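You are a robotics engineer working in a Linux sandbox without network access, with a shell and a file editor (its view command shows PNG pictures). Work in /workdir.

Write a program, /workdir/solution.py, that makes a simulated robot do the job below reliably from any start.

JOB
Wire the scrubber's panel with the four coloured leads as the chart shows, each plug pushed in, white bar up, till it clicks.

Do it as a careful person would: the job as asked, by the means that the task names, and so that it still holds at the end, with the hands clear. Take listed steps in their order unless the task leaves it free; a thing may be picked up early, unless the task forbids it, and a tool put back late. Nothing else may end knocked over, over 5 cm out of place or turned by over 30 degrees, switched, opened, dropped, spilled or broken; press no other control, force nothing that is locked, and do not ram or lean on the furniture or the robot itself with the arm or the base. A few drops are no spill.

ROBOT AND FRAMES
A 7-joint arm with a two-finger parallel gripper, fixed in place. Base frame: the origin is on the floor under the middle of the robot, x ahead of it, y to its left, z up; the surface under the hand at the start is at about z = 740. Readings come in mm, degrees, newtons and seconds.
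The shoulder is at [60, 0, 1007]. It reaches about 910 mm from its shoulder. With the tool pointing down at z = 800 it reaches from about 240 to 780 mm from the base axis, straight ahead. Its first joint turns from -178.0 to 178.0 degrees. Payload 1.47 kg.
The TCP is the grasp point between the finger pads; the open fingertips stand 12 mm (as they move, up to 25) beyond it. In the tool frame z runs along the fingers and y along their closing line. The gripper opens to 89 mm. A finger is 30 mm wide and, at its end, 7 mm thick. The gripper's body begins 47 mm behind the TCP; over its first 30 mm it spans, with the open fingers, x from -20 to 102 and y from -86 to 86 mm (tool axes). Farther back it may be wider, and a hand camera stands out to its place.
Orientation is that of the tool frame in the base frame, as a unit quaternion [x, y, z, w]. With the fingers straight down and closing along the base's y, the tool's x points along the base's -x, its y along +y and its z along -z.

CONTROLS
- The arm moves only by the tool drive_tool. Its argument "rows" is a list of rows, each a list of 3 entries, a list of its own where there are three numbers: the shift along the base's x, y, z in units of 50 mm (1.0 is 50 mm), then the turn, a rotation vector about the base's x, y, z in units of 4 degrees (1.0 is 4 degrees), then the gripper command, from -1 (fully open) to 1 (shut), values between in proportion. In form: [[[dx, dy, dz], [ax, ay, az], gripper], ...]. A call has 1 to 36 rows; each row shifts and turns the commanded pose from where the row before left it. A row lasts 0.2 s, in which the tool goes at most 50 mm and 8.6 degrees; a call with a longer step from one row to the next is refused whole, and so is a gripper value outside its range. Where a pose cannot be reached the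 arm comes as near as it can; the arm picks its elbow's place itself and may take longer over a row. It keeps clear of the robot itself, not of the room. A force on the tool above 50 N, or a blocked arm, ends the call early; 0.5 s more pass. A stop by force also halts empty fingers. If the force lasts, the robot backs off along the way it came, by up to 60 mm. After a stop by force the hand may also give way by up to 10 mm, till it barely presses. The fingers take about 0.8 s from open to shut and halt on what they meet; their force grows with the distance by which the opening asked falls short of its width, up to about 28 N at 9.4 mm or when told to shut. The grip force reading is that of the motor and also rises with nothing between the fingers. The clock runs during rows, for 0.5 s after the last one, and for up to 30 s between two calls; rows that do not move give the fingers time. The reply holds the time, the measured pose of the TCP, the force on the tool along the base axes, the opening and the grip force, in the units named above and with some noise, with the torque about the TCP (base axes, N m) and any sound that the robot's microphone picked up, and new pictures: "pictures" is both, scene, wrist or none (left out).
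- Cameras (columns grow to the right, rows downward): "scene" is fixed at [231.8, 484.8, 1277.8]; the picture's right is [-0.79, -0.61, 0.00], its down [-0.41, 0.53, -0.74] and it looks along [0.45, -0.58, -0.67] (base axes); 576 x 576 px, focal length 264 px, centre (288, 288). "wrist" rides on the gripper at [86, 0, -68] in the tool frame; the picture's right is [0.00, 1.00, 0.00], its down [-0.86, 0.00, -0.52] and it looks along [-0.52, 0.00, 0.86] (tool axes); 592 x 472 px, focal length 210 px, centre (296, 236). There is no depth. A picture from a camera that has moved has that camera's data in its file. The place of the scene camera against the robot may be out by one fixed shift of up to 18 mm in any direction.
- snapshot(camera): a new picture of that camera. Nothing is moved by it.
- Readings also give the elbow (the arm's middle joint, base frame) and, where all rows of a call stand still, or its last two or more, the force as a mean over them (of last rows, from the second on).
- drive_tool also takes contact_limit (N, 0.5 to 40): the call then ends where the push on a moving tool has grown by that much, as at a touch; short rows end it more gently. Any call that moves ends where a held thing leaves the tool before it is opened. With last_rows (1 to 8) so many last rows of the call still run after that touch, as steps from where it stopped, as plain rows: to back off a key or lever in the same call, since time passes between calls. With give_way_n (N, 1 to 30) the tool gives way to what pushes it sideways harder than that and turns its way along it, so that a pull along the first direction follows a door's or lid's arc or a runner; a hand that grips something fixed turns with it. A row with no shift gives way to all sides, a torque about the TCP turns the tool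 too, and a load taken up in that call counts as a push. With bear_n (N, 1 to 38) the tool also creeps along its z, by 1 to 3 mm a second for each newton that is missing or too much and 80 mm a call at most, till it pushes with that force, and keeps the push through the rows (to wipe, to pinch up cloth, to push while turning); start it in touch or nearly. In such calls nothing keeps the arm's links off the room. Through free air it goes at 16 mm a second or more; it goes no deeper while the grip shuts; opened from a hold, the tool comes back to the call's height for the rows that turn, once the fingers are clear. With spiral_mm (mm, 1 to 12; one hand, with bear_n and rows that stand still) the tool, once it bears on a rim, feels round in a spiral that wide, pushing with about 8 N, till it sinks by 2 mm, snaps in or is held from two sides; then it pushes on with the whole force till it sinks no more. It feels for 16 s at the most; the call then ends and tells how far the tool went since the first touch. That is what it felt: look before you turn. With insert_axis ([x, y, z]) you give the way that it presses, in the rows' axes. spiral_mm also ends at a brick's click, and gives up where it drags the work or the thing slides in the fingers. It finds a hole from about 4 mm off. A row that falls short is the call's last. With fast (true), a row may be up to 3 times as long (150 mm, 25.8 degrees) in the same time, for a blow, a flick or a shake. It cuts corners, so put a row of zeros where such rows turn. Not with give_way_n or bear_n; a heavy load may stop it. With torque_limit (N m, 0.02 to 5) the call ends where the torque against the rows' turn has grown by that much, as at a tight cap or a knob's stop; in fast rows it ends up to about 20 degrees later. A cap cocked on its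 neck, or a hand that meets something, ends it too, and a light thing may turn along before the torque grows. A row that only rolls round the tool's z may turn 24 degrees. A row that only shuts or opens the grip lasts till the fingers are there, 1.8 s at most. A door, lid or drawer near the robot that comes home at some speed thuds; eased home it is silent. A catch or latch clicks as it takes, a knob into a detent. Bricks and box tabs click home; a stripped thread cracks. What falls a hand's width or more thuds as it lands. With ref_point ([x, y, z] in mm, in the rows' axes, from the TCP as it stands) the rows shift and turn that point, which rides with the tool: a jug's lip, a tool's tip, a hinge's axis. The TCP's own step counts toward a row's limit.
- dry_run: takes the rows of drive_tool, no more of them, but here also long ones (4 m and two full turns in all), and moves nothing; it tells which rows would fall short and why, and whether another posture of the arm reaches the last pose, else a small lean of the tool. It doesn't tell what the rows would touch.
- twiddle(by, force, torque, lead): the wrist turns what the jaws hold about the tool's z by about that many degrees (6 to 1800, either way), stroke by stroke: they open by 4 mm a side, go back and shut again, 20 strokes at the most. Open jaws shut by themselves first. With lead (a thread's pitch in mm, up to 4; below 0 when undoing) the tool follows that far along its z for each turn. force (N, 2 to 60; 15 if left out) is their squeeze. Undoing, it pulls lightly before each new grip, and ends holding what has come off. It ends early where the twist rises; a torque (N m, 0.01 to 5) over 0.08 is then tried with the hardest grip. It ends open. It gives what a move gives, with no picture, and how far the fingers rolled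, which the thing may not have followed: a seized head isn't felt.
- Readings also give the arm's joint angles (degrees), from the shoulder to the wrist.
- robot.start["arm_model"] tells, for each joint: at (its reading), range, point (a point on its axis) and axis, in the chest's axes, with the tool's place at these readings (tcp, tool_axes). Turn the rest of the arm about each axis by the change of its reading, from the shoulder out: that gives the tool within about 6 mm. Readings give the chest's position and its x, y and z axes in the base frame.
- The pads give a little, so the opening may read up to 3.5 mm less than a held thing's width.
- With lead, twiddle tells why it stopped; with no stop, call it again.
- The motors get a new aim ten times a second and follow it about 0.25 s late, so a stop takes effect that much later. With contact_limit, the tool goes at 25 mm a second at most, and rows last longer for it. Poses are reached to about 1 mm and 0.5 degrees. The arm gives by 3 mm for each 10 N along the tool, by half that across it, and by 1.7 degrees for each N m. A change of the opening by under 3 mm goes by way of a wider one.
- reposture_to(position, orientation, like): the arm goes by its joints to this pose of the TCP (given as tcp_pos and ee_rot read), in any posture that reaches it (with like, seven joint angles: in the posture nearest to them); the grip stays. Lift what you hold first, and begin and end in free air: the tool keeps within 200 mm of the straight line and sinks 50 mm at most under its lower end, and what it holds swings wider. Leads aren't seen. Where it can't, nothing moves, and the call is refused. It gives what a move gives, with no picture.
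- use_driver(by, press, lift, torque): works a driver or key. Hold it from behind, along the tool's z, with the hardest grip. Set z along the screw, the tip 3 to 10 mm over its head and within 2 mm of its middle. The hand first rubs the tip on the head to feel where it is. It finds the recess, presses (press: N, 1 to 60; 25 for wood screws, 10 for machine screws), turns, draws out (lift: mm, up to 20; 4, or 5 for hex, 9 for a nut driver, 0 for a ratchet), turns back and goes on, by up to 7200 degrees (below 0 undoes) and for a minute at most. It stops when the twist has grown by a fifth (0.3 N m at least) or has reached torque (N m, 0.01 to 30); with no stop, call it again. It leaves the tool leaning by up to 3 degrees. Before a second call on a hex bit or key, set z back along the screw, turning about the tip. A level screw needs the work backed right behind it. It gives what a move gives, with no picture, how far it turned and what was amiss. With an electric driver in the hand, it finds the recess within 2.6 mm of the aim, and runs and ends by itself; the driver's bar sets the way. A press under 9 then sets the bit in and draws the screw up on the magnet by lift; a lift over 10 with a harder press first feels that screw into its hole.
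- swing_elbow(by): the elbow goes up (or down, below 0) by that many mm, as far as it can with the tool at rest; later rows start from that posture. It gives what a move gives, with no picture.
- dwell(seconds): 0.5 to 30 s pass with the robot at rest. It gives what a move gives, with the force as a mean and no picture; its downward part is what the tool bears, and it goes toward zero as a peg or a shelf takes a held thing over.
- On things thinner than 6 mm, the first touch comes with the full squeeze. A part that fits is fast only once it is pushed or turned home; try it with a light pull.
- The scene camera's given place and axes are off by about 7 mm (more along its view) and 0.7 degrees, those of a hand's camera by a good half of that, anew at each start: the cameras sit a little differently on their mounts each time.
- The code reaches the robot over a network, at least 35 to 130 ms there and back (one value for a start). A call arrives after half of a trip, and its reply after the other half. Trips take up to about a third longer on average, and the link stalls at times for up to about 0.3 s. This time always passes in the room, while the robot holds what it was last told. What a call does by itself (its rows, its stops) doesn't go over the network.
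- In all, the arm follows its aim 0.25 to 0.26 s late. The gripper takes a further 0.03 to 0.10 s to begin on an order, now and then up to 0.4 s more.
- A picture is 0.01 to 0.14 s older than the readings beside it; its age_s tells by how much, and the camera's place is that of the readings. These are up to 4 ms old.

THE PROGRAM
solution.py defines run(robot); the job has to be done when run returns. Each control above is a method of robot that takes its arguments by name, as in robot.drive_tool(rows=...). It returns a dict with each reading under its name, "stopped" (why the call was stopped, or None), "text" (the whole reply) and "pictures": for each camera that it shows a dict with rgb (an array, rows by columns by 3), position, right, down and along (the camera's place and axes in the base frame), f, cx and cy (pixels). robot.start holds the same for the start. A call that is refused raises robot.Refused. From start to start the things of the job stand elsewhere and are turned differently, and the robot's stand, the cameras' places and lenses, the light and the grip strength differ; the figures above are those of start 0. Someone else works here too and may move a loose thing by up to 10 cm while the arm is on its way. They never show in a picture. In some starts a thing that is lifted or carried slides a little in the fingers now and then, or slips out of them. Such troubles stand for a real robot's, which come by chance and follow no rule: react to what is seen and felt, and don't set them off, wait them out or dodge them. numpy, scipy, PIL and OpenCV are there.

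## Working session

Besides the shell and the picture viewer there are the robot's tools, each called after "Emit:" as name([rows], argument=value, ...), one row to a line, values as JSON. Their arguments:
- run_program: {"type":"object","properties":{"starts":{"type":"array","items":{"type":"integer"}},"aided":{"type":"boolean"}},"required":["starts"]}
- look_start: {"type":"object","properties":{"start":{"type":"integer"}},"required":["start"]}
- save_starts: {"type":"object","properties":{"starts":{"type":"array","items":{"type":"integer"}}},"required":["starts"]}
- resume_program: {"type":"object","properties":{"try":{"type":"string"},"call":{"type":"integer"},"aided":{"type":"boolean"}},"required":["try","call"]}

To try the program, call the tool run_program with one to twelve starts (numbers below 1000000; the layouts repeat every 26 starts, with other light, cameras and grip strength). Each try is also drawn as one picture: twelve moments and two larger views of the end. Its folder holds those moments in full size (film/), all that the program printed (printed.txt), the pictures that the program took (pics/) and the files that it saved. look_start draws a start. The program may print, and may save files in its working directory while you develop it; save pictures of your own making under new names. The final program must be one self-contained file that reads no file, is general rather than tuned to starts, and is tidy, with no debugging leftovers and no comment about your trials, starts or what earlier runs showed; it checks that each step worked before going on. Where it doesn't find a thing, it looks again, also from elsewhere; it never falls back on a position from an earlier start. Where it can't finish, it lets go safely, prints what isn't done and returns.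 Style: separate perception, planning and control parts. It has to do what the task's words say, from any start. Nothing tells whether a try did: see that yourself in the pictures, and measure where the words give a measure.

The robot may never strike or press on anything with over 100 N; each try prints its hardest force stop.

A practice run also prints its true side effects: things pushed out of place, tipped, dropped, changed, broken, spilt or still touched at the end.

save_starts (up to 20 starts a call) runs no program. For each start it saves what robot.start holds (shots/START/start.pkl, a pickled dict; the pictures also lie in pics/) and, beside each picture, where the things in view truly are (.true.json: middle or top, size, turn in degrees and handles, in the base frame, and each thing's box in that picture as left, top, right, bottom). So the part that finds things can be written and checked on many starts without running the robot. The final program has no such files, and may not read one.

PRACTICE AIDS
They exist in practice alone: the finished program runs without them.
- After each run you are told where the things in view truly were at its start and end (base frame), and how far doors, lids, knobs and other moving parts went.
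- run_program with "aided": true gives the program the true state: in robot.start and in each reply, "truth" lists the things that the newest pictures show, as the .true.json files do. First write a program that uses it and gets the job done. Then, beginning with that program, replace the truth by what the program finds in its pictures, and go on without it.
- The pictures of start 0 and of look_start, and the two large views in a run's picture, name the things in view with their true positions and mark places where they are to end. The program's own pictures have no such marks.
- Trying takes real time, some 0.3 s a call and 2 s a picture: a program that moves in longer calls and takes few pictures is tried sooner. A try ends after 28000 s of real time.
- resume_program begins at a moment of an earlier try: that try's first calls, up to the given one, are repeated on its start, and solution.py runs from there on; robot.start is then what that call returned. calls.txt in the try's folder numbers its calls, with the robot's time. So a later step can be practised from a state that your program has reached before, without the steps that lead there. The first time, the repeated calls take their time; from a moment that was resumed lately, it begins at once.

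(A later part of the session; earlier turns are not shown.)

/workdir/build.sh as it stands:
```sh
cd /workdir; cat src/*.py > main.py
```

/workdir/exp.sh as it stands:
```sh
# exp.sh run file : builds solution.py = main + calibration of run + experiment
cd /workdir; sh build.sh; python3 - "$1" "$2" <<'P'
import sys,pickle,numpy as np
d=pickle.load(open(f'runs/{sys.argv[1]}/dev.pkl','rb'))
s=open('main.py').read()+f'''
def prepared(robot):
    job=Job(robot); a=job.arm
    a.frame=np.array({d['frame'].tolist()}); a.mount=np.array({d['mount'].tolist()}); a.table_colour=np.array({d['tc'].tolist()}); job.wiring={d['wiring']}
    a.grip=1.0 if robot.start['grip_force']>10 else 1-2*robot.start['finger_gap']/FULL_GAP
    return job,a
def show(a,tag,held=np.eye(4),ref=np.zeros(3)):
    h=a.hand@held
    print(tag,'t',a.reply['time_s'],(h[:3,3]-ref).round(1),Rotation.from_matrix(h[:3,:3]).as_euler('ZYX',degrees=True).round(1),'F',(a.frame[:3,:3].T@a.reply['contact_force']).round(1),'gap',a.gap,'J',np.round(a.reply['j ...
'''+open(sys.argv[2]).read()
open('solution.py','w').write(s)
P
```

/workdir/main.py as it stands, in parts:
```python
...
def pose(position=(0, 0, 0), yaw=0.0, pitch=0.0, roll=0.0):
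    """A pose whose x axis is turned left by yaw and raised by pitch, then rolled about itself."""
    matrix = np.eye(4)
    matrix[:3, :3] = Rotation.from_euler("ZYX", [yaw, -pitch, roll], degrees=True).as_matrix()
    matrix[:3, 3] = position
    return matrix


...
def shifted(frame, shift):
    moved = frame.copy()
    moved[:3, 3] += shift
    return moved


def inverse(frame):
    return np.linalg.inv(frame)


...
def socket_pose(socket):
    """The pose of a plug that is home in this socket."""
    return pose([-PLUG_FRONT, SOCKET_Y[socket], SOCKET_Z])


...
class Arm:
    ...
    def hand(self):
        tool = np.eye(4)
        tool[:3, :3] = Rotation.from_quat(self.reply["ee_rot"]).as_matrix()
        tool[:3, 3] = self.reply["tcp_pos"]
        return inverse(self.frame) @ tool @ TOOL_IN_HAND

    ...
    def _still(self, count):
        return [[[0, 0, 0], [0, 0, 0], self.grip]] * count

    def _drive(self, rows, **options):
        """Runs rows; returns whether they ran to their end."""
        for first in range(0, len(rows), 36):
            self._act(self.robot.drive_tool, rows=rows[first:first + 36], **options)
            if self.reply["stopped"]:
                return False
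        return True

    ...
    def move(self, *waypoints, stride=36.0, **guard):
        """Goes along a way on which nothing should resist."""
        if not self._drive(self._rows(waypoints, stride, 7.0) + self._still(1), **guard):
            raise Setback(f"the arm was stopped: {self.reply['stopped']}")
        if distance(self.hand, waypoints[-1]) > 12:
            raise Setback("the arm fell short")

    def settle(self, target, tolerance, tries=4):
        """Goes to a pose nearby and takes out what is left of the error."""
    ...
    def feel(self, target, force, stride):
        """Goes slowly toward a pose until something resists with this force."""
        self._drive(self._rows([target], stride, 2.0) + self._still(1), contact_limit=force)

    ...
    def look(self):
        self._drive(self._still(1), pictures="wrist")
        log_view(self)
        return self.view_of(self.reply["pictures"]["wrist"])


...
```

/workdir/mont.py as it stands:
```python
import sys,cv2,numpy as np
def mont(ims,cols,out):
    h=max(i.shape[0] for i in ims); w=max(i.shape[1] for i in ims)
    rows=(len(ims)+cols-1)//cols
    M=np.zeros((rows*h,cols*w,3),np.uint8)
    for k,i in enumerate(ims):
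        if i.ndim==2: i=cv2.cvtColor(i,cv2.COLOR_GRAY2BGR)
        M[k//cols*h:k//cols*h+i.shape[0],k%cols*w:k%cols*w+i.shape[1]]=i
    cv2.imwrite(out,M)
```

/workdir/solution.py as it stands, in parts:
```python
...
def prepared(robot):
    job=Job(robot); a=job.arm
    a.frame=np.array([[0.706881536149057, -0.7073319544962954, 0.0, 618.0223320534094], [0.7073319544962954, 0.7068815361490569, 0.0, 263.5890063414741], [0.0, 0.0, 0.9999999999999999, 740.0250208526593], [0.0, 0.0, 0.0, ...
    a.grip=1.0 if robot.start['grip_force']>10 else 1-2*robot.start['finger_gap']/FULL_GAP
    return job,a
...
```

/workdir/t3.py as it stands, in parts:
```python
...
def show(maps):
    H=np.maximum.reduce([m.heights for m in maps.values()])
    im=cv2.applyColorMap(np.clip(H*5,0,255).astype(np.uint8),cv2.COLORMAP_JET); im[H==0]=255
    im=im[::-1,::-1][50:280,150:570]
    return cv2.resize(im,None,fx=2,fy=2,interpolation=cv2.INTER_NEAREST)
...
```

```bash
cd /workdir && for r in 4 13 24; do echo == $r; grep -E "^(panel|STEP|Setb|No pic|Cannot)|pop" runs/009_start$r/printed.txt | cut -c1-170; done; nproc; free -g
```

```text
== 4
panel rough [626.4 272.  740. ] 44.94169744538981 0.6694972156701692
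panel rough [620.  268.5 740. ] 44.890271290044005 0.8059479798702204
panel [619.53 263.69 739.85] 44.99 mount [-0.59 -0.72  2.74] [ 0.49 -0.26  0.13] agreement 0.97
STEP insert red body -> 0 side 1 gap 36.0 cost 0.0/0.5 hand [-124.  152.   26.] [34.  0.  0.] to [-38. 290.  59.] t 48.1
STEP insert yellow body -> 6 side 1 gap 36.0 cost 0.0/0.0 hand [-189. -219.   26.] [-5.  0.  0.] to [ -38. -190.   59.] t 120.3
STEP insert blue body -> 4 side 1 gap 36.0 cost 0.0/0.1 hand [-35. 153.  27.] [-5.  0.  0.] to [-37. -25.  58.] t 178.5
STEP insert blue body -> 1 side 1 gap 36.0 cost 1.4/1.5 hand [-47. 193.  29.] [ 40. -14.   0.] to [-43. 190.  62.] t 236.6
STEP insert green body -> 7 side 1 gap 36.0 cost 2.0/2.0 hand [-111.  -82.   30.] [-38. -20.   0.] to [ -46. -290.   63.] t 289.8
STEP lay yellow body -> None side -1 gap 36.0 cost 3.4/12.8 hand [-101.  -91.   26.] [-144.    0.    0.] to [-60. 105.  27.] t 341.9
Setback with a yellow plug: the arm was stopped: stopped in row 12: the force on the tool changed by as much as was asked; the commanded pose now lies on the row's line, 
STEP insert yellow body -> 2 side 1 gap 36.0 cost 0.0/4.1 hand [-112.  -99.   26.] [36.  0.  0.] to [-38.  75.  59.] t 405.1
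STEP drag red cable -> None side -1 gap 22.0 cost 8.4/33.9 hand [-141.   75.   30.] [-59.   0.   0.] to [-233.  125.   32.] t 459.1
Setback with a red plug: the arm was stopped: stopped in row 4: the force on the tool changed by as much as was asked; the commanded pose now lies on the row's line, as f
      t 495.8 heard pop stop None [-0.4, 0.4, 0.3]
STEP insert red body -> 3 side -1 gap 36.0 cost 0.0/3.8 hand [-110.   97.   26.] [-4.  0.  0.] to [-39.  25.  59.] t 501.8
STEP drag green cable -> None side 1 gap 22.0 cost 5.0/16.6 hand [-186.  -66.   28.] [77.  0.  0.] to [-210. -168.   28.] t 545.8
STEP insert blue body -> 4 side 1 gap 27.0 cost 10.8/10.9 hand [-129.  -46.   33.] [-54.  -8.  -0.] to [-42. -25.  65.] t 587.1
Setback with a blue plug: something is under the fingers
STEP press green body -> 7 side 1 gap 31.0 cost 3.0/3.0 hand [ -28. -290.   61.] [  0. -20.   0.] to [] t 611.0
STEP insert blue body -> 4 side 1 gap 27.0 cost 8.4/8.4 hand [-128.  -45.   28.] [-53.  -8.   0.] to [-42. -25.  61.] t 635.4
Setback with a blue plug: something is under the fingers
STEP insert blue body -> 4 side 1 gap 31.0 cost 4.7/4.7 hand [-124.  -46.   26.] [-52.   0.   0.] to [-39. -25.  59.] t 657.2
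Setback with a blue plug: something is under the fingers
STEP insert blue body -> 4 side 1 gap 31.0 cost 3.9/3.9 hand [-127.  -41.   29.] [-52. -14.   0.] to [-44. -25.  62.] t 680.0
STEP drag green cable -> None side 1 gap 22.0 cost 2.5/14.2 hand [-205.  -91.   25.] [18.  0.  0.] to [-248. -105.   26.] t 719.3
STEP insert green body -> 5 side 1 gap 36.0 cost 0.0/0.0 hand [-225.  -78.   26.] [44.  0.  0.] to [-39. -75.  59.] t 747.5
== 13
panel rough [512. 375. 740.] 44.97646512996606 0.7095189314940764
panel rough [511.6 370.1 740. ] 44.80406567544994 0.7749656623877371
panel [511.81 372.71 739.74] 45.03 mount [ 0.81  2.24 -0.41] [ 0.37 -0.25  0.41] agreement 0.97
STEP insert red body -> 0 side -1 gap 36.0 cost 0.0/0.0 hand [-111.    7.   26.] [9. 0. 0.] to [-38. 290.  59.] t 47.2
STEP insert green body -> 7 side 1 gap 36.0 cost 0.0/6.4 hand [-126. -166.   26.] [-20.   0.   0.] to [ -38. -290.   59.] t 117.5
STEP insert green body -> 5 side 1 gap 36.0 cost 0.8/6.1 hand [-91.  15.  26.] [58.  0.  0.] to [-38. -75.  59.] t 187.4
STEP insert blue body -> 1 side 1 gap 36.0 cost 0.0/13.9 hand [-181.  299.   28.] [34.  0.  0.] to [-38. 190.  58.] t 279.9
STEP drag blue cable -> None side 1 gap 22.0 cost 5.0/17.1 hand [-127.  124.   25.] [19.  0.  0.] to [-227.   90.   26.] t 344.5
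STEP insert blue body -> 4 side -1 gap 36.0 cost 0.0/0.5 hand [-162.   91.   26.] [-38.   0.   0.] to [-38. -25.  59.] t 399.4
STEP drag yellow cable -> None side 1 gap 22.0 cost 4.5/17.9 hand [-117. -307.   25.] [22.  0.  0.] to [-200. -243.   26.] t 472.0
STEP insert yellow body -> 2 side 1 gap 36.0 cost 0.0/0.0 hand [-122. -209.   26.] [23.  0.  0.] to [-38.  75.  59.] t 529.9
STEP insert yellow body -> 6 side 1 gap 36.0 cost 0.0/0.0 hand [ -74. -184.   27.] [-42.   0.   0.] to [ -39. -190.   58.] t 597.5
No picture from there: out of reach
STEP drag red body -> None side 1 gap 36.0 cost 8.0/29.9 hand [ -50. -113.   53.] [93.  0.  0.] to [-117.  -79.   54.] t 722.0
Setback with a red plug: the plug is no longer where it was
STEP insert red body -> 3 side -1 gap 27.0 cost 4.3/4.8 hand [-59. -85.  64.] [-87.   0.   0.] to [-36.  25.  59.] t 745.8
Setback with a red plug: the fingers did not close on the plug's body alone
STEP drag red body -> None side 1 gap 30.0 cost 5.5/26.1 hand [ -61. -100.   63.] [91.  0.  0.] to [-127.  -64.   64.] t 781.6
Setback with a red plug: the plug is no longer where it was
STEP drag red body -> None side 1 gap 31.0 cost 1.6/23.3 hand [-56. -97.  61.] [115.   0.   0.] to [ -37. -138.   62.] t 816.6
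Setback with a red plug: the plug is no longer where it was
STEP drag red body -> None side 1 gap 36.0 cost 4.0/25.2 hand [ -55. -107.   52.] [96.  0.  0.] to [-151.  -64.   53.] t 846.1
Setback with a red plug: the plug is no longer where it was
STEP roll red boot -> None side 1 gap 16.0 cost 0.0/14.1 hand [ -57. -118.   62.] [92.  0.  8.] to [ -72. -119.   57.] t 873.8
Setback with a red plug: the plug is no longer where it was
STEP drag red body -> None side 1 gap 31.0 cost 1.0/21.1 hand [-59. -96.  63.] [94.  0.  0.] to [-67.   8.  64.] t 898.4
Setback with a red plug: the fingers did not close on the plug's body alone
STEP insert red body -> 3 side -1 gap 27.0 cost 5.0/5.5 hand [-60. -82.  65.] [-85.  -8.   0.] to [-38.  25.  61.] t 930.1
Setback with a red plug: the fingers did not close on the plug's body alone
STEP drag red body -> None side 1 gap 30.0 cost 0.8/23.4 hand [-60. -98.  58.] [94. -8.  0.] to [ -57. -142.   59.] t 965.8
Setback with a red plug: the arm was stopped: stopped in row 5: the force on the tool changed by as much as was asked; the commanded pose now lies on the row's line, as f
STEP drag red body -> None side 1 gap 36.0 cost 1.8/24.6 hand [ -58. -105.   59.] [96.  0.  0.] to [-154.  -63.   60.] t 1006.8
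Setback with a red plug: the fingers did not close on the plug's body alone
STEP drag red body -> None side 1 gap 36.0 cost 2.4/24.6 hand [ -62. -105.   58.] [95.  0. -8.] to [-157.  -61.   59.] t 1037.5
Setback with a red plug: the fingers did not close on the plug's body alone
STEP drag red body -> None side 1 gap 36.0 cost 0.0/22.7 hand [ -58. -106.   53.] [94.  0.  0.] to [-152.  -59.   54.] t 1067.9
Setback with a red plug: the fingers did not close on the plug's body alone
STEP drag red body -> None side 1 gap 36.0 cost 1.5/23.6 hand [ -58. -110.   54.] [94.  0.  0.] to [-152.  -63.   55.] t 1097.2
Setback with a red plug: the fingers did not close on the plug's body alone
STEP drag red body -> None side 1 gap 36.0 cost 0.0/24.6 hand [ -58. -106.   54.] [94.  0.  0.] to [-100.  -43.   55.] t 1127.4
Setback with a red plug: the fingers did not close on the plug's body alone
STEP drag red body -> None side 1 gap 36.0 cost 1.8/26.8 hand [ -57. -106.   59.] [95.  0.  0.] to [-153.  -61.   60.] t 1156.3
Setback with a red plug: the fingers did not close on the plug's body alone
STEP drag red body -> None side 1 gap 36.0 cost 2.4/26.9 hand [ -61. -106.   56.] [94.  0. -8.] to [-155.  -60.   57.] t 1186.3
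STEP insert red body -> 3 side -1 gap 27.0 cost 14.1/14.6 hand [-134.  -43.   33.] [-79.  -8.   0.] to [-43.  25.  65.] t 1221.7
== 24
panel rough [ 579.5 -159.2  740. ] 0.12644799587057173 0.6897980695077749
panel rough [ 575.4 -151.3  740. ] 0.24191171681141746 0.8434215629600348
panel [ 573.51 -149.92  740.49] -0.01 mount [0.26 1.1  0.  ] [0.52 0.1  0.18] agreement 1.0
STEP insert red body -> 0 side -1 gap 36.0 cost 0.0/0.4 hand [-43. 149.  26.] [-17.   0.   0.] to [-38. 290.  59.] t 43.9
STEP insert red body -> 3 side -1 gap 36.0 cost 0.0/0.0 hand [-70.  55.  26.] [-41.   0.   0.] to [-39.  25.  59.] t 142.5
STEP insert yellow body -> 2 side 1 gap 36.0 cost 0.0/0.5 hand [-152.  -92.   26.] [18.  0.  0.] to [-39.  75.  58.] t 231.9
STEP insert green body -> 5 side 1 gap 36.0 cost 0.0/0.0 hand [ -65. -116.   26.] [7. 0. 0.] to [-38. -75.  59.] t 341.5
STEP insert green body -> 7 side 1 gap 36.0 cost 0.0/0.0 hand [ -53. -216.   26.] [-11.   0.   0.] to [ -38. -290.   59.] t 404.4
STEP insert yellow body -> 6 side 1 gap 36.0 cost 0.0/0.0 hand [ -89. -147.   27.] [-39.   0.   0.] to [ -41. -190.   57.] t 469.4
STEP drag blue cable -> None side 1 gap 22.0 cost 4.3/17.5 hand [-220.  272.   25.] [20.  0.  0.] to [-262.  256.   26.] t 535.4
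STEP insert blue body -> 4 side 1 gap 36.0 cost 0.0/0.0 hand [-156.  268.   26.] [50.  0.  0.] to [-39. -25.  59.] t 585.5
STEP insert blue body -> 1 side 1 gap 36.0 cost 0.0/0.0 hand [-191.  224.   26.] [81.  0.  0.] to [-39. 190.  58.] t 644.3
2
               total        used        free      shared  buff/cache   available
Mem:               3           0           3           0           0           3
Swap:              0           0           0
```

```bash
cd /workdir && cat > x2.py <<'E'
def run(robot):
    job,a=prepared(robot); socket=0; held=pose([5.8,-0.5,-18.0]); home=socket_pose(socket)[:3,3]
    S=lambda t:show(a,t,held,home)
    S('start')
    def at(x,y,z): return shifted(socket_pose(socket),[x,y,z])@inverse(held)
    for y,z in [(0,0.6),(0,1.6),(0,2.4),(0,3.2),(0,-0.4),(0,-1.2),(0,-2),(1,0.6),(1.8,0.6),(2.6,0.6),(-1,0.6),(-1.8,0.6),(-2.6,0.6)]:
        a.move(at(-15,y,z),stride=5); a.settle(at(-15,y,z),0.4); S('at %s %s'%(y,z))
        a.feel(shifted(a.hand,[11,0,0]),8,1.5); S('      pushed')
        a.move(shifted(a.hand,[-15-((a.hand@held)[0,3]-home[0]),0,0]),stride=5)
    for y,z in [(2.5,-2),(-2.5,3),(0,4)]:
        a.move(at(-15,y,z),stride=5); a.settle(at(-15,y,z),0.4); S('at %s %s'%(y,z))
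        a.feel(shifted(a.hand,[8,0,0]),4,1.5); S('      touched')
        a._drive(a._still(4),bear_n=20,spiral_mm=5,insert_axis=a.frame[:3,0].tolist()); S('spiral'); print(a.reply['text'])
        a.look()
        a.move(shifted(a.hand,[-20-((a.hand@held)[0,3]-home[0]),0,0]),stride=3); S('out'); a.look()
E
sh exp.sh 009_start24 x2.py
```

```text
(no output)
```

Emit:
resume_program(try="009_start24", call=43)

```text
start 24: the program ran to its end; ended at 222 s after 98 calls; force stops 0; side effects: wp red a is still touched; picture: runs/012_start24/film.png
truly, at the start (base frame, mm): red lead middle [412.0, -18.0, 743.0]; red plug middle [537.0, -2.0, 748.0], turned 154.0 degrees; red plug middle [506.0, -102.0, 748.0], turned 166.0 degrees; blue lead middle [329.0, 42.0, 745.0]; blue plug middle [404.0, 143.0, 748.0], turned -131.0 degrees; blue plug middle [455.0, 52.0, 748.0], turned -149.0 degrees; yellow lead middle [334.0, -325.0, 745.0]; yellow plug middle [428.0, -241.0, 748.0], turned -59.0 degrees; yellow plug middle [459.0, -340.0, 748.0], turned -162.0 degrees; green lead middle [406.0, -330.0, 743.0]; green plug middle [515.0, -265.0, 748.0], turned -172.0 degrees; green plug middle [525.0, -369.0, 748.0], turned 152.0 degrees
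truly, at the end (base frame, mm): red lead middle [428.0, 50.0, 754.0]; red plug middle [543.0, 140.0, 781.0], turned -169.0 degrees; red plug middle [509.0, -98.0, 748.0], turned 24.0 degrees; blue lead middle [324.0, 67.0, 743.0]; blue plug middle [403.0, 144.0, 748.0], turned -145.0 degrees; blue plug middle [425.0, 128.0, 748.0], turned 11.0 degrees; yellow lead middle [334.0, -325.0, 745.0]; yellow plug middle [428.0, -241.0, 748.0], turned -59.0 degrees; yellow plug middle [459.0, -340.0, 748.0], turned -162.0 degrees; green lead middle [406.0, -330.0, 743.0]; green plug middle [515.0, -265.0, 748.0], turned -172.0 degrees; green plug middle [525.0, -369.0, 748.0], turned 152.0 degrees; wiring chart middle [858.0, -116.0, 910.0], turned -89.0 degrees
9 heard snap stop stopped in row 4: it sank and bears again, or is held from two sides; the commanded pose i [-0.2, 0.8, -0.8]
spiral t 202.9 [-0.2 -0.5  1.6] [-0.1  2.7 -0.3] F [-0.2  0.8 -0.8] gap 22.1 J [138, -49, -113, 111, -52, 62, -131]
time_s: 202.9
tcp_pos: [556.4, 140.2, 800.3]
ee_rot: [0.001, 1.0, -0.003, -0.024]
contact_force: [-0.2, 0.8, -0.8]
mean force: [-8.2, -0.55, 0.13]
torque: [0.02, -0.02, 0.08]
finger_gap: 22.1
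grip_force: 21.9
joint angles: [138.0, -49.1, -112.7, 111.0, -51.8, 61.6, -130.7]
elbow: [266.6, -118.4, 1184.5]
joints allow a turn about the tool's z of: [330.0, -50.0]
the tool went since the first touch: [10.5, 2.0, -0.7]
chest position: [0.3, 0.1, 1006.9]
chest axes: [[1.0, 0.0, 0.0], [0.0, 1.0, 0.0], [0.0, 0.0, 1.0]]
heard: snap
stopped in row 4: it sank and bears again, or is held from two sides; the commanded pose is now the measured one
      t 206.0 heard pop stop None [0.9, -0.2, 0.1]
out t 206.0 [-20.   -0.9   1.2] [-0.1  2.7 -0.5] F [ 0.9 -0.2  0.1] gap 22.1 J [135, -48, -111, 115, -52, 60, -129]
at 0 4 t 211.8 [-14.9   0.1   3.8] [-0.1 -0.1  0.1] F [ 0.7 -0.7  0.1] gap 22.1 J [134, -46, -110, 117, -54, 57, -128]
      t 213.8 heard None stop stopped in row 7: the force on the tool changed by as much as was asked; the commanded pos [-0.5, -0.3, 0.6]
      touched t 213.8 [-10.4   0.8   3.1] [-0.1 -0.1  0. ] F [-0.5 -0.3  0.6] gap 22.1 J [135, -47, -111, 116, -54, 58, -128]
      t 218.3 heard snap stop stopped in row 4: it sank and bears again, or is held from two sides; the commanded pose i [-0.5, -0.2, 0.2]
spiral t 218.3 [-0.5 -0.4  1.3] [-0.3  2.6 -0.6] F [-0.5 -0.2  0.2] gap 22.1 J [138, -50, -112, 111, -53, 62, -130]
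time_s: 218.3
tcp_pos: [556.1, 140.4, 800.0]
ee_rot: [0.003, 1.0, -0.005, -0.023]
contact_force: [-0.5, -0.2, 0.2]
mean force: [-8.75, -1.4, 1.26]
torque: [0.0, -0.02, 0.02]
finger_gap: 22.1
grip_force: 22.1
joint angles: [137.9, -49.6, -112.2, 110.9, -52.6, 62.2, -129.8]
elbow: [268.7, -118.9, 1182.9]
joints allow a turn about the tool's z of: [330.0, -50.0]
the tool went since the first touch: [10.6, -1.3, -1.1]
chest position: [0.3, 0.1, 1006.9]
chest axes: [[1.0, 0.0, 0.0], [0.0, 1.0, 0.0], [0.0, 0.0, 1.0]]
heard: snap
stopped in row 4: it sank and bears again, or is held from two sides; the commanded pose is now the measured one
      t 221.3 heard pop stop None [0.9, 0.6, -0.9]
out t 221.3 [-19.4  -0.6   1.2] [-0.4  2.7 -0.7] F [ 0.9  0.6 -0.9] gap 22.1 J [135, -48, -110, 115, -53, 61, -128]
```

```bash
cd /workdir && grep -E "^(at|start|spiral|out|      (pushed|touched))|since" runs/012_start24/printed.txt | cut -c1-130
```

```text
start t 85.4 [-21.   -1.8   0.3] [0.1 1.4 0.1] F [-0.   0.5 -0.1] gap 22.1 J [137, -41, -116, 118, -46, 54, -132]
at 0 0.6 t 89.7 [-15.   -0.4   0.2] [ 0.   0.3 -0.1] F [-0.5 -1.  -0.8] gap 22.1 J [138, -41, -116, 118, -48, 53, -132]
      pushed t 92.3 [-6.5 -0.8  0.6] [-0.1  0.6 -0.2] F [ 0.  -0.4  0.7] gap 22.1 J [139, -42, -117, 115, -48, 54, -132]
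at 0 1.6 t 98.5 [-14.5   0.3   2.2] [ 0.  -0.1 -0.2] F [ 0.2  0.9 -0.4] gap 22.1 J [138, -41, -116, 118, -48, 53, -131]
      pushed t 100.9 [-6.2 -0.7  0.4] [-0.2  0.1 -0.3] F [-0.3 -0.7 -0.5] gap 22.1 J [139, -42, -117, 116, -49, 54, -131]
at 0 2.4 t 103.0 [-15.2   0.3   2.2] [-0.1  0.   0. ] F [-0.6  0.3 -0.1] gap 22.1 J [137, -42, -115, 118, -48, 53, -131]
      pushed t 105.0 [-10.2  -0.5   0.8] [-0.2  0.1 -0. ] F [-0.3 -1.7 -1.2] gap 22.1 J [138, -42, -116, 117, -49, 54, -131]
at 0 3.2 t 111.3 [-14.8   0.2   2.8] [0.2 0.1 0.2] F [ 0.  -0.2 -0.4] gap 22.1 J [137, -42, -115, 118, -49, 54, -131]
      pushed t 113.5 [-10.4   0.2   2.6] [0.4 0.5 0.1] F [-0.7 -0.1 -0.1] gap 22.1 J [138, -43, -115, 116, -49, 55, -132]
at 0 -0.4 t 115.5 [-15.   -0.1  -0.2] [-0.2  0.1 -0.3] F [ 0.3  0.6 -0.2] gap 22.1 J [137, -42, -115, 118, -49, 54, -130]
      pushed t 117.1 [-9.2 -0.5  0.3] [-0.2 -0.  -0.2] F [ 1.  -0.5  1.2] gap 22.1 J [138, -43, -116, 116, -50, 54, -131]
at 0 -1.2 t 122.3 [-15.    0.2  -1.1] [ 0.2  0.1 -0.2] F [ 0.2 -0.6 -0.2] gap 22.1 J [137, -42, -115, 118, -50, 54, -130]
      pushed t 124.5 [-10.3  -0.1  -1.6] [ 0.2  0.7 -0.2] F [-1.  -0.3  0.3] gap 22.1 J [138, -44, -115, 116, -50, 55, -131]
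at 0 -2 t 129.4 [-14.8   0.3  -2.3] [0.4 0.  0. ] F [ 0.1 -0.7 -0.8] gap 22.1 J [137, -43, -115, 118, -50, 54, -130]
      pushed t 131.8 [-10.4   0.6  -2.7] [0.5 0.5 0. ] F [-0.4 -0.5  0.7] gap 22.1 J [138, -44, -115, 116, -50, 55, -131]
at 1 0.6 t 133.8 [-15.2   0.6   0.7] [-0.1  0.   0.1] F [-0.2 -0.2 -0.7] gap 22.1 J [136, -43, -114, 118, -50, 54, -130]
      pushed t 136.1 [-10.4   1.3  -0. ] [0.1 0.5 0. ] F [-1.3 -0.1  0.2] gap 22.1 J [138, -44, -115, 116, -50, 55, -130]
at 1.8 0.6 t 142.0 [-14.9   0.7   0.4] [-0.3 -0.2  0. ] F [-0.3  0.4 -0.4] gap 22.1 J [136, -43, -114, 118, -51, 54, -129]
      pushed t 144.3 [-10.6   2.2  -0.1] [-0.2  0.3 -0.1] F [-0.9  0.5 -0.9] gap 22.1 J [137, -44, -114, 116, -50, 55, -130]
at 2.6 0.6 t 150.3 [-14.7   2.9   0.6] [-0.2  0.3 -0.1] F [-0.   0.2 -0.2] gap 22.1 J [137, -44, -114, 117, -51, 55, -129]
      pushed t 152.4 [-10.5   3.2   0.6] [-0.2  0.3 -0.1] F [-1.3  0.5  0.5] gap 22.1 J [137, -44, -114, 116, -51, 56, -130]
at -1 0.6 t 158.4 [-14.5  -1.6   1.5] [-0.1  0.2 -0. ] F [ 0.1  0.9 -0.6] gap 22.1 J [136, -44, -113, 117, -51, 55, -130]
      pushed t 160.8 [-6.8 -0.7  0.7] [ 0.   0.6 -0.1] F [-4.6  0.6  0.2] gap 22.1 J [137, -45, -114, 115, -51, 56, -130]
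at -1.8 0.6 t 164.0 [-14.5  -1.8   1. ] [-0.1 -0.5  0. ] F [ 0.8  0.  -0.2] gap 22.1 J [135, -44, -113, 118, -52, 54, -129]
      pushed t 166.4 [-6.4 -0.8  0.5] [0.4 0.1 0. ] F [-6.5 -0.4 -0.2] gap 22.1 J [137, -45, -114, 115, -52, 56, -130]
at -2.6 0.6 t 171.6 [-14.8  -2.9   0.8] [-0.2  0.   0. ] F [-0.3  1.   0. ] gap 22.1 J [135, -44, -113, 118, -52, 55, -129]
      pushed t 173.7 [-10.4  -2.6   0.2] [-0.2  0.5 -0.2] F [-1.8 -0.4 -0.4] gap 22.1 J [136, -45, -113, 116, -52, 56, -130]
at 2.5 -2 t 175.8 [-15.    2.5  -2.3] [ 0.2 -0.   0.2] F [ 0.3 -0.4 -0.4] gap 22.1 J [136, -45, -113, 117, -52, 55, -129]
      touched t 177.8 [-10.5   3.2  -2.3] [0.5 0.3 0.1] F [-1.1 -1.  -0.1] gap 22.1 J [137, -46, -113, 116, -52, 56, -129]
spiral t 186.7 [-0.5 -0.7  0.9] [0.7 2.4 0.8] F [ 0.2  0.7 -0.8] gap 22.1 J [137, -49, -113, 112, -51, 60, -132]
the tool went since the first touch: [10.4, -4.1, 3.6]
out t 189.8 [-19.7  -0.2   0.7] [0.8 2.4 0.8] F [ 0.2 -0.9 -0.4] gap 22.1 J [135, -47, -111, 116, -51, 58, -131]
at -2.5 3 t 195.7 [-15.5  -3.2   3.2] [ 0.1  0.  -0.2] F [-0.   0.2 -0.1] gap 22.1 J [134, -46, -111, 117, -53, 57, -129]
      touched t 197.8 [-10.4  -2.4   2.7] [ 0.1  0.  -0.2] F [-0.3  0.5  0.6] gap 22.1 J [135, -46, -112, 116, -53, 57, -129]
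spiral t 202.9 [-0.2 -0.5  1.6] [-0.1  2.7 -0.3] F [-0.2  0.8 -0.8] gap 22.1 J [138, -49, -113, 111, -52, 62, -131]
the tool went since the first touch: [10.5, 2.0, -0.7]
out t 206.0 [-20.   -0.9   1.2] [-0.1  2.7 -0.5] F [ 0.9 -0.2  0.1] gap 22.1 J [135, -48, -111, 115, -52, 60, -129]
at 0 4 t 211.8 [-14.9   0.1   3.8] [-0.1 -0.1  0.1] F [ 0.7 -0.7  0.1] gap 22.1 J [134, -46, -110, 117, -54, 57, -128]
      touched t 213.8 [-10.4   0.8   3.1] [-0.1 -0.1  0. ] F [-0.5 -0.3  0.6] gap 22.1 J [135, -47, -111, 116, -54, 58, -128]
spiral t 218.3 [-0.5 -0.4  1.3] [-0.3  2.6 -0.6] F [-0.5 -0.2  0.2] gap 22.1 J [138, -50, -112, 111, -53, 62, -130]
the tool went since the first touch: [10.6, -1.3, -1.1]
out t 221.3 [-19.4  -0.6   1.2] [-0.4  2.7 -0.7] F [ 0.9  0.6 -0.9] gap 22.1 J [135, -48, -110, 115, -53, 61, -128]
```

```bash
cd /workdir && grep -E "^(SURVEY|STEP|Setb)|plug red|option red|remedy red|gap " runs/009_start13/printed.txt | cut -c1-150 | head -90; sed -n 5,22p runs/009_start13/printed.txt; cat vs.py
```

```text
SURVEY 0 views 6 to 11 t 47.2 seated [] clicked []
   plug red [-105.7    8.     8.4] yaw 8.6 pitch 0.3 roll 1.2 match 0.87
   plug red [-83.  -93.9   8.4] yaw 11.5 pitch 0.3 roll 0.7 match 0.85
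      option red 0 regret 0.0 cover 0.0 0.0
      option red 3 regret 21.8 cover 0.0 0.5
STEP insert red body -> 0 side -1 gap 36.0 cost 0.0/0.0 hand [-111.    7.   26.] [9. 0. 0.] to [-38. 290.  59.] t 47.2
   gap 22.0 27.4 held [  6.1   0.  -19.1]
SURVEY 1 views 14 to 19 t 117.5 seated [0] clicked [0]
   plug red [-107.1  -44.8   11.5] yaw -75.0 pitch -1.7 roll 20.6 match 0.81
      option red 3 regret 7.8 cover 0.0 5.3
STEP insert green body -> 7 side 1 gap 36.0 cost 0.0/6.4 hand [-126. -166.   26.] [-20.   0.   0.] to [ -38. -290.   59.] t 117.5
   gap 22.0 27.8 held [  6.4   0.  -18.3]
SURVEY 2 views 22 to 27 t 187.4 seated [0, 7] clicked [0, 7]
   plug red [-105.2  -44.9   10.5] yaw -73.8 pitch -3.2 roll 8.9 match 0.85
      option red 3 regret 14.2 cover 0.0 2.3
STEP insert green body -> 5 side 1 gap 36.0 cost 0.8/6.1 hand [-91.  15.  26.] [58.  0.  0.] to [-38. -75.  59.] t 187.4
   gap 22.1 27.7 held [  5.6   0.  -18.1]
SURVEY 3 views 32 to 37 t 255.3 seated [0, 5, 7] clicked [0, 5, 7]
SURVEY 4 views 38 to 44 t 279.9 seated [0, 5, 7] clicked [0, 5, 7]
STEP insert blue body -> 1 side 1 gap 36.0 cost 0.0/13.9 hand [-181.  299.   28.] [34.  0.  0.] to [-38. 190.  58.] t 279.9
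   gap 22.0 27.9 held [  4.6   0.  -18. ]
SURVEY 5 views 47 to 53 t 344.5 seated [0, 1, 5, 7] clicked [0, 1, 5, 7]
STEP drag blue cable -> None side 1 gap 22.0 cost 5.0/17.1 hand [-127.  124.   25.] [19.  0.  0.] to [-227.   90.   26.] t 344.5
   gap 4.3 27.5 held [ 99.5   0.  -17.3]
SURVEY 6 views 54 to 60 t 399.4 seated [0, 1, 5, 7] clicked [0, 1, 5, 7]
STEP insert blue body -> 4 side -1 gap 36.0 cost 0.0/0.5 hand [-162.   91.   26.] [-38.   0.   0.] to [-38. -25.  59.] t 399.4
   gap 22.1 27.7 held [  5.3   0.  -18.5]
SURVEY 7 views 63 to 69 t 472.0 seated [0, 1, 4, 5, 7] clicked [0, 1, 4, 5, 7]
STEP drag yellow cable -> None side 1 gap 22.0 cost 4.5/17.9 hand [-117. -307.   25.] [22.  0.  0.] to [-200. -243.   26.] t 472.0
   gap 4.4 27.8 held [ 89.6   0.  -18.2]
SURVEY 8 views 70 to 76 t 529.9 seated [0, 1, 4, 5, 7] clicked [0, 1, 4, 5, 7]
STEP insert yellow body -> 2 side 1 gap 36.0 cost 0.0/0.0 hand [-122. -209.   26.] [23.  0.  0.] to [-38.  75.  59.] t 529.9
   gap 22.1 27.5 held [  5.9   0.  -18.5]
SURVEY 9 views 79 to 85 t 597.5 seated [0, 1, 2, 4, 5, 7] clicked [0, 1, 2, 4, 5, 7]
STEP insert yellow body -> 6 side 1 gap 36.0 cost 0.0/0.0 hand [ -74. -184.   27.] [-42.   0.   0.] to [ -39. -190.   58.] t 597.5
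   gap 21.7 28.2 held [  5.5   0.  -17.9]
SURVEY 10 views 89 to 95 t 656.4 seated [0, 1, 2, 4, 5, 6, 7] clicked [0, 1, 2, 4, 5, 6, 7]
SURVEY 11 views 96 to 102 t 685.4 seated [0, 1, 2, 4, 5, 6, 7] clicked [0, 1, 2, 4, 5, 6, 7]
SURVEY 12 views 103 to 109 t 722.0 seated [0, 1, 2, 4, 5, 6, 7] clicked [0, 1, 2, 4, 5, 6, 7]
   plug red [-51.3 -92.3  35.9] yaw -87.0 pitch 17.9 roll 40.5 match 0.58
      option red 3 regret 0.0 cover 0.0 None
      remedy red 3 ('drag', 'body', 33.1)
STEP drag red body -> None side 1 gap 36.0 cost 8.0/29.9 hand [ -50. -113.   53.] [93.  0.  0.] to [-117.  -79.   54.] t 722.0
Setback with a red plug: the plug is no longer where it was
SURVEY 13 views 111 to 113 t 745.8 seated [0, 1, 2, 4, 5, 6, 7] clicked [0, 1, 2, 4, 5, 6, 7]
   plug red [-58.4 -90.6  46.2] yaw -86.5 pitch 8.0 roll 33.3 match 0.92
      option red 3 regret 0.0 cover 0.0 4.8
STEP insert red body -> 3 side -1 gap 27.0 cost 4.3/4.8 hand [-59. -85.  64.] [-87.   0.   0.] to [-36.  25.  59.] t 745.8
   gap 27.3 25.0 held [  5.8   0.  -17. ]
Setback with a red plug: the fingers did not close on the plug's body alone
SURVEY 14 views 115 to 117 t 781.6 seated [0, 1, 2, 4, 5, 6, 7] clicked [0, 1, 2, 4, 5, 6, 7]
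   plug red [-61.  -89.9  47.8] yaw -88.7 pitch 16.7 roll 75.4 match 0.68
      option red 3 regret 0.0 cover 0.0 None
      remedy red 3 ('drag', 'body', 26.9)
STEP drag red body -> None side 1 gap 30.0 cost 5.5/26.1 hand [ -61. -100.   63.] [91.  0.  0.] to [-127.  -64.   64.] t 781.6
Setback with a red plug: the plug is no longer where it was
SURVEY 15 views 119 to 121 t 816.6 seated [0, 1, 2, 4, 5, 6, 7] clicked [0, 1, 2, 4, 5, 6, 7]
   plug red [-58.8 -92.5  43.8] yaw 115.0 pitch 31.7 roll -34.0 match 0.60
      option red 3 regret 0.0 cover 0.0 None
      remedy red 3 ('drag', 'body', 22.1)
STEP drag red body -> None side 1 gap 31.0 cost 1.6/23.3 hand [-56. -97.  61.] [115.   0.   0.] to [ -37. -138.   62.] t 816.6
Setback with a red plug: the plug is no longer where it was
SURVEY 16 views 123 to 125 t 846.1 seated [0, 1, 2, 4, 5, 6, 7] clicked [0, 1, 2, 4, 5, 6, 7]
   plug red [-56.5 -92.5  34.6] yaw -84.2 pitch 4.6 roll 35.4 match 0.64
      option red 3 regret 0.0 cover 0.0 None
      remedy red 3 ('drag', 'body', 25.4)
STEP drag red body -> None side 1 gap 36.0 cost 4.0/25.2 hand [ -55. -107.   52.] [96.  0.  0.] to [-151.  -64.   53.] t 846.1
Setback with a red plug: the plug is no longer where it was
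SURVEY 17 views 127 to 129 t 873.8 seated [0, 1, 2, 4, 5, 6, 7] clicked [0, 1, 2, 4, 5, 6, 7]
   plug red [-60.5 -87.9  46.4] yaw 91.6 pitch -10.6 roll 177.6 match 0.67
      option red 3 regret 0.0 cover 0.0 None
      remedy red 3 ('roll', 'boot', 6.8)
STEP roll red boot -> None side 1 gap 16.0 cost 0.0/14.1 hand [ -57. -118.   62.] [92.  0.  8.] to [ -72. -119.   57.] t 873.8
Setback with a red plug: the plug is no longer where it was
SURVEY 18 views 131 to 133 t 898.4 seated [0, 1, 2, 4, 5, 6, 7] clicked [0, 1, 2, 4, 5, 6, 7]
   plug red [-59.5 -90.8  45.2] yaw -85.7 pitch 15.4 roll 36.2 match 0.90
      option red 3 regret 0.0 cover 0.0 None
      remedy red 3 ('drag', 'body', 18.5)
STEP drag red body -> None side 1 gap 31.0 cost 1.0/21.1 hand [-59. -96.  63.] [94.  0.  0.] to [-67.   8.  64.] t 898.4
   gap 27.2 28.4 held [  5.8   0.  -17.8]
Setback with a red plug: the fingers did not close on the plug's body alone
SURVEY 19 views 135 to 137 t 930.1 seated [0, 1, 2, 4, 5, 6, 7] clicked [0, 1, 2, 4, 5, 6, 7]
   plug red [-59.4 -90.3  45.5] yaw -85.4 pitch 10.0 roll 34.3 match 0.91
      option red 3 regret 0.0 cover 0.0 5.5
STEP insert red body -> 3 side -1 gap 27.0 cost 5.0/5.5 hand [-60. -82.  65.] [-85.  -8.   0.] to [-38.  25.  61.] t 930.1
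   gap 17.5 28.0 held [  6.1   0.  -21.1]
Setback with a red plug: the fingers did not close on the plug's body alone
SURVEY 20 views 139 to 141 t 965.8 seated [0, 1, 2, 4, 5, 6, 7] clicked [0, 1, 2, 4, 5, 6, 7]
   plug red [-60.6 -88.7  41.5] yaw 94.3 pitch -6.3 roll 124.6 match 0.70
      option red 3 regret 0.0 cover 0.0 None
   wind wrist -1 was -1
      socket 4 [ 6.3 -0.   0. ] 1.1 match 0.65 2
SURVEY 0 views 6 to 11 t 47.2 seated [] clicked []
   plug red [-105.7    8.     8.4] yaw 8.6 pitch 0.3 roll 1.2 match 0.87
   plug red [-83.  -93.9   8.4] yaw 11.5 pitch 0.3 roll 0.7 match 0.85
   plug yellow [ -36.9 -269.     8.5] yaw 27.6 pitch 1.4 roll 1.2 match 0.82
   plug yellow [   8.8 -360.8    9.5] yaw 27.2 pitch 0.4 roll 0.9 match 0.81
   plug green [-64.6 -37.4   8.2] yaw -4.1 pitch -0.1 roll 1.9 match 0.87
   plug green [-121.9 -167.2    8.5] yaw -16.3 pitch 1.0 roll 1.4 match 0.84
   plug blue [-176.6  300.9   10.3] yaw 32.5 pitch 0.9 roll 0.4 match 0.90
   plug blue [-120.5  213.8    8.3] yaw 33.1 pitch -0.5 roll 2.5 match 0.89
      option red 0 regret 0.0 cover 0.0 0.0
      option red 3 regret 21.8 cover 0.0 0.5
      option yellow 2 regret 1.0 cover 0.0 1.3
      option yellow 6 regret 33.5 cover 0.0 7.5
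      option green 5 regret 1.0 cover 0.0 0.0
      option green 7 regret 7.5 cover 0.0 0.5
      option blue 1 regret 26.5 cover 0.0 0.0
import sys,cv2,glob
from mont import mont
# vs.py run cols [crop] view-indexes
run=sys.argv[1]; cols=int(sys.argv[2]); ids=sys.argv[3:]; crop=ids[0]=='c'; ids=ids[crop:]
L=sorted(glob.glob(f'runs/{run}/pics/*_wrist.png'),key=lambda p:int(p.split('/')[-1].split('_')[0]))[1:]
ims=[]
for i in ids:
    im=cv2.imread(L[int(i)])[::-1,::-1].copy()
    if crop: im=cv2.resize(im[110:260,211:381],None,fx=3,fy=3,interpolation=cv2.INTER_CUBIC)
    cv2.putText(im,i+' '+L[int(i)].split('/')[-1][:3],(5,20),0,0.7,(0,255,255),2); ims.append(im)
mont(ims,cols,'v/a.png')
```

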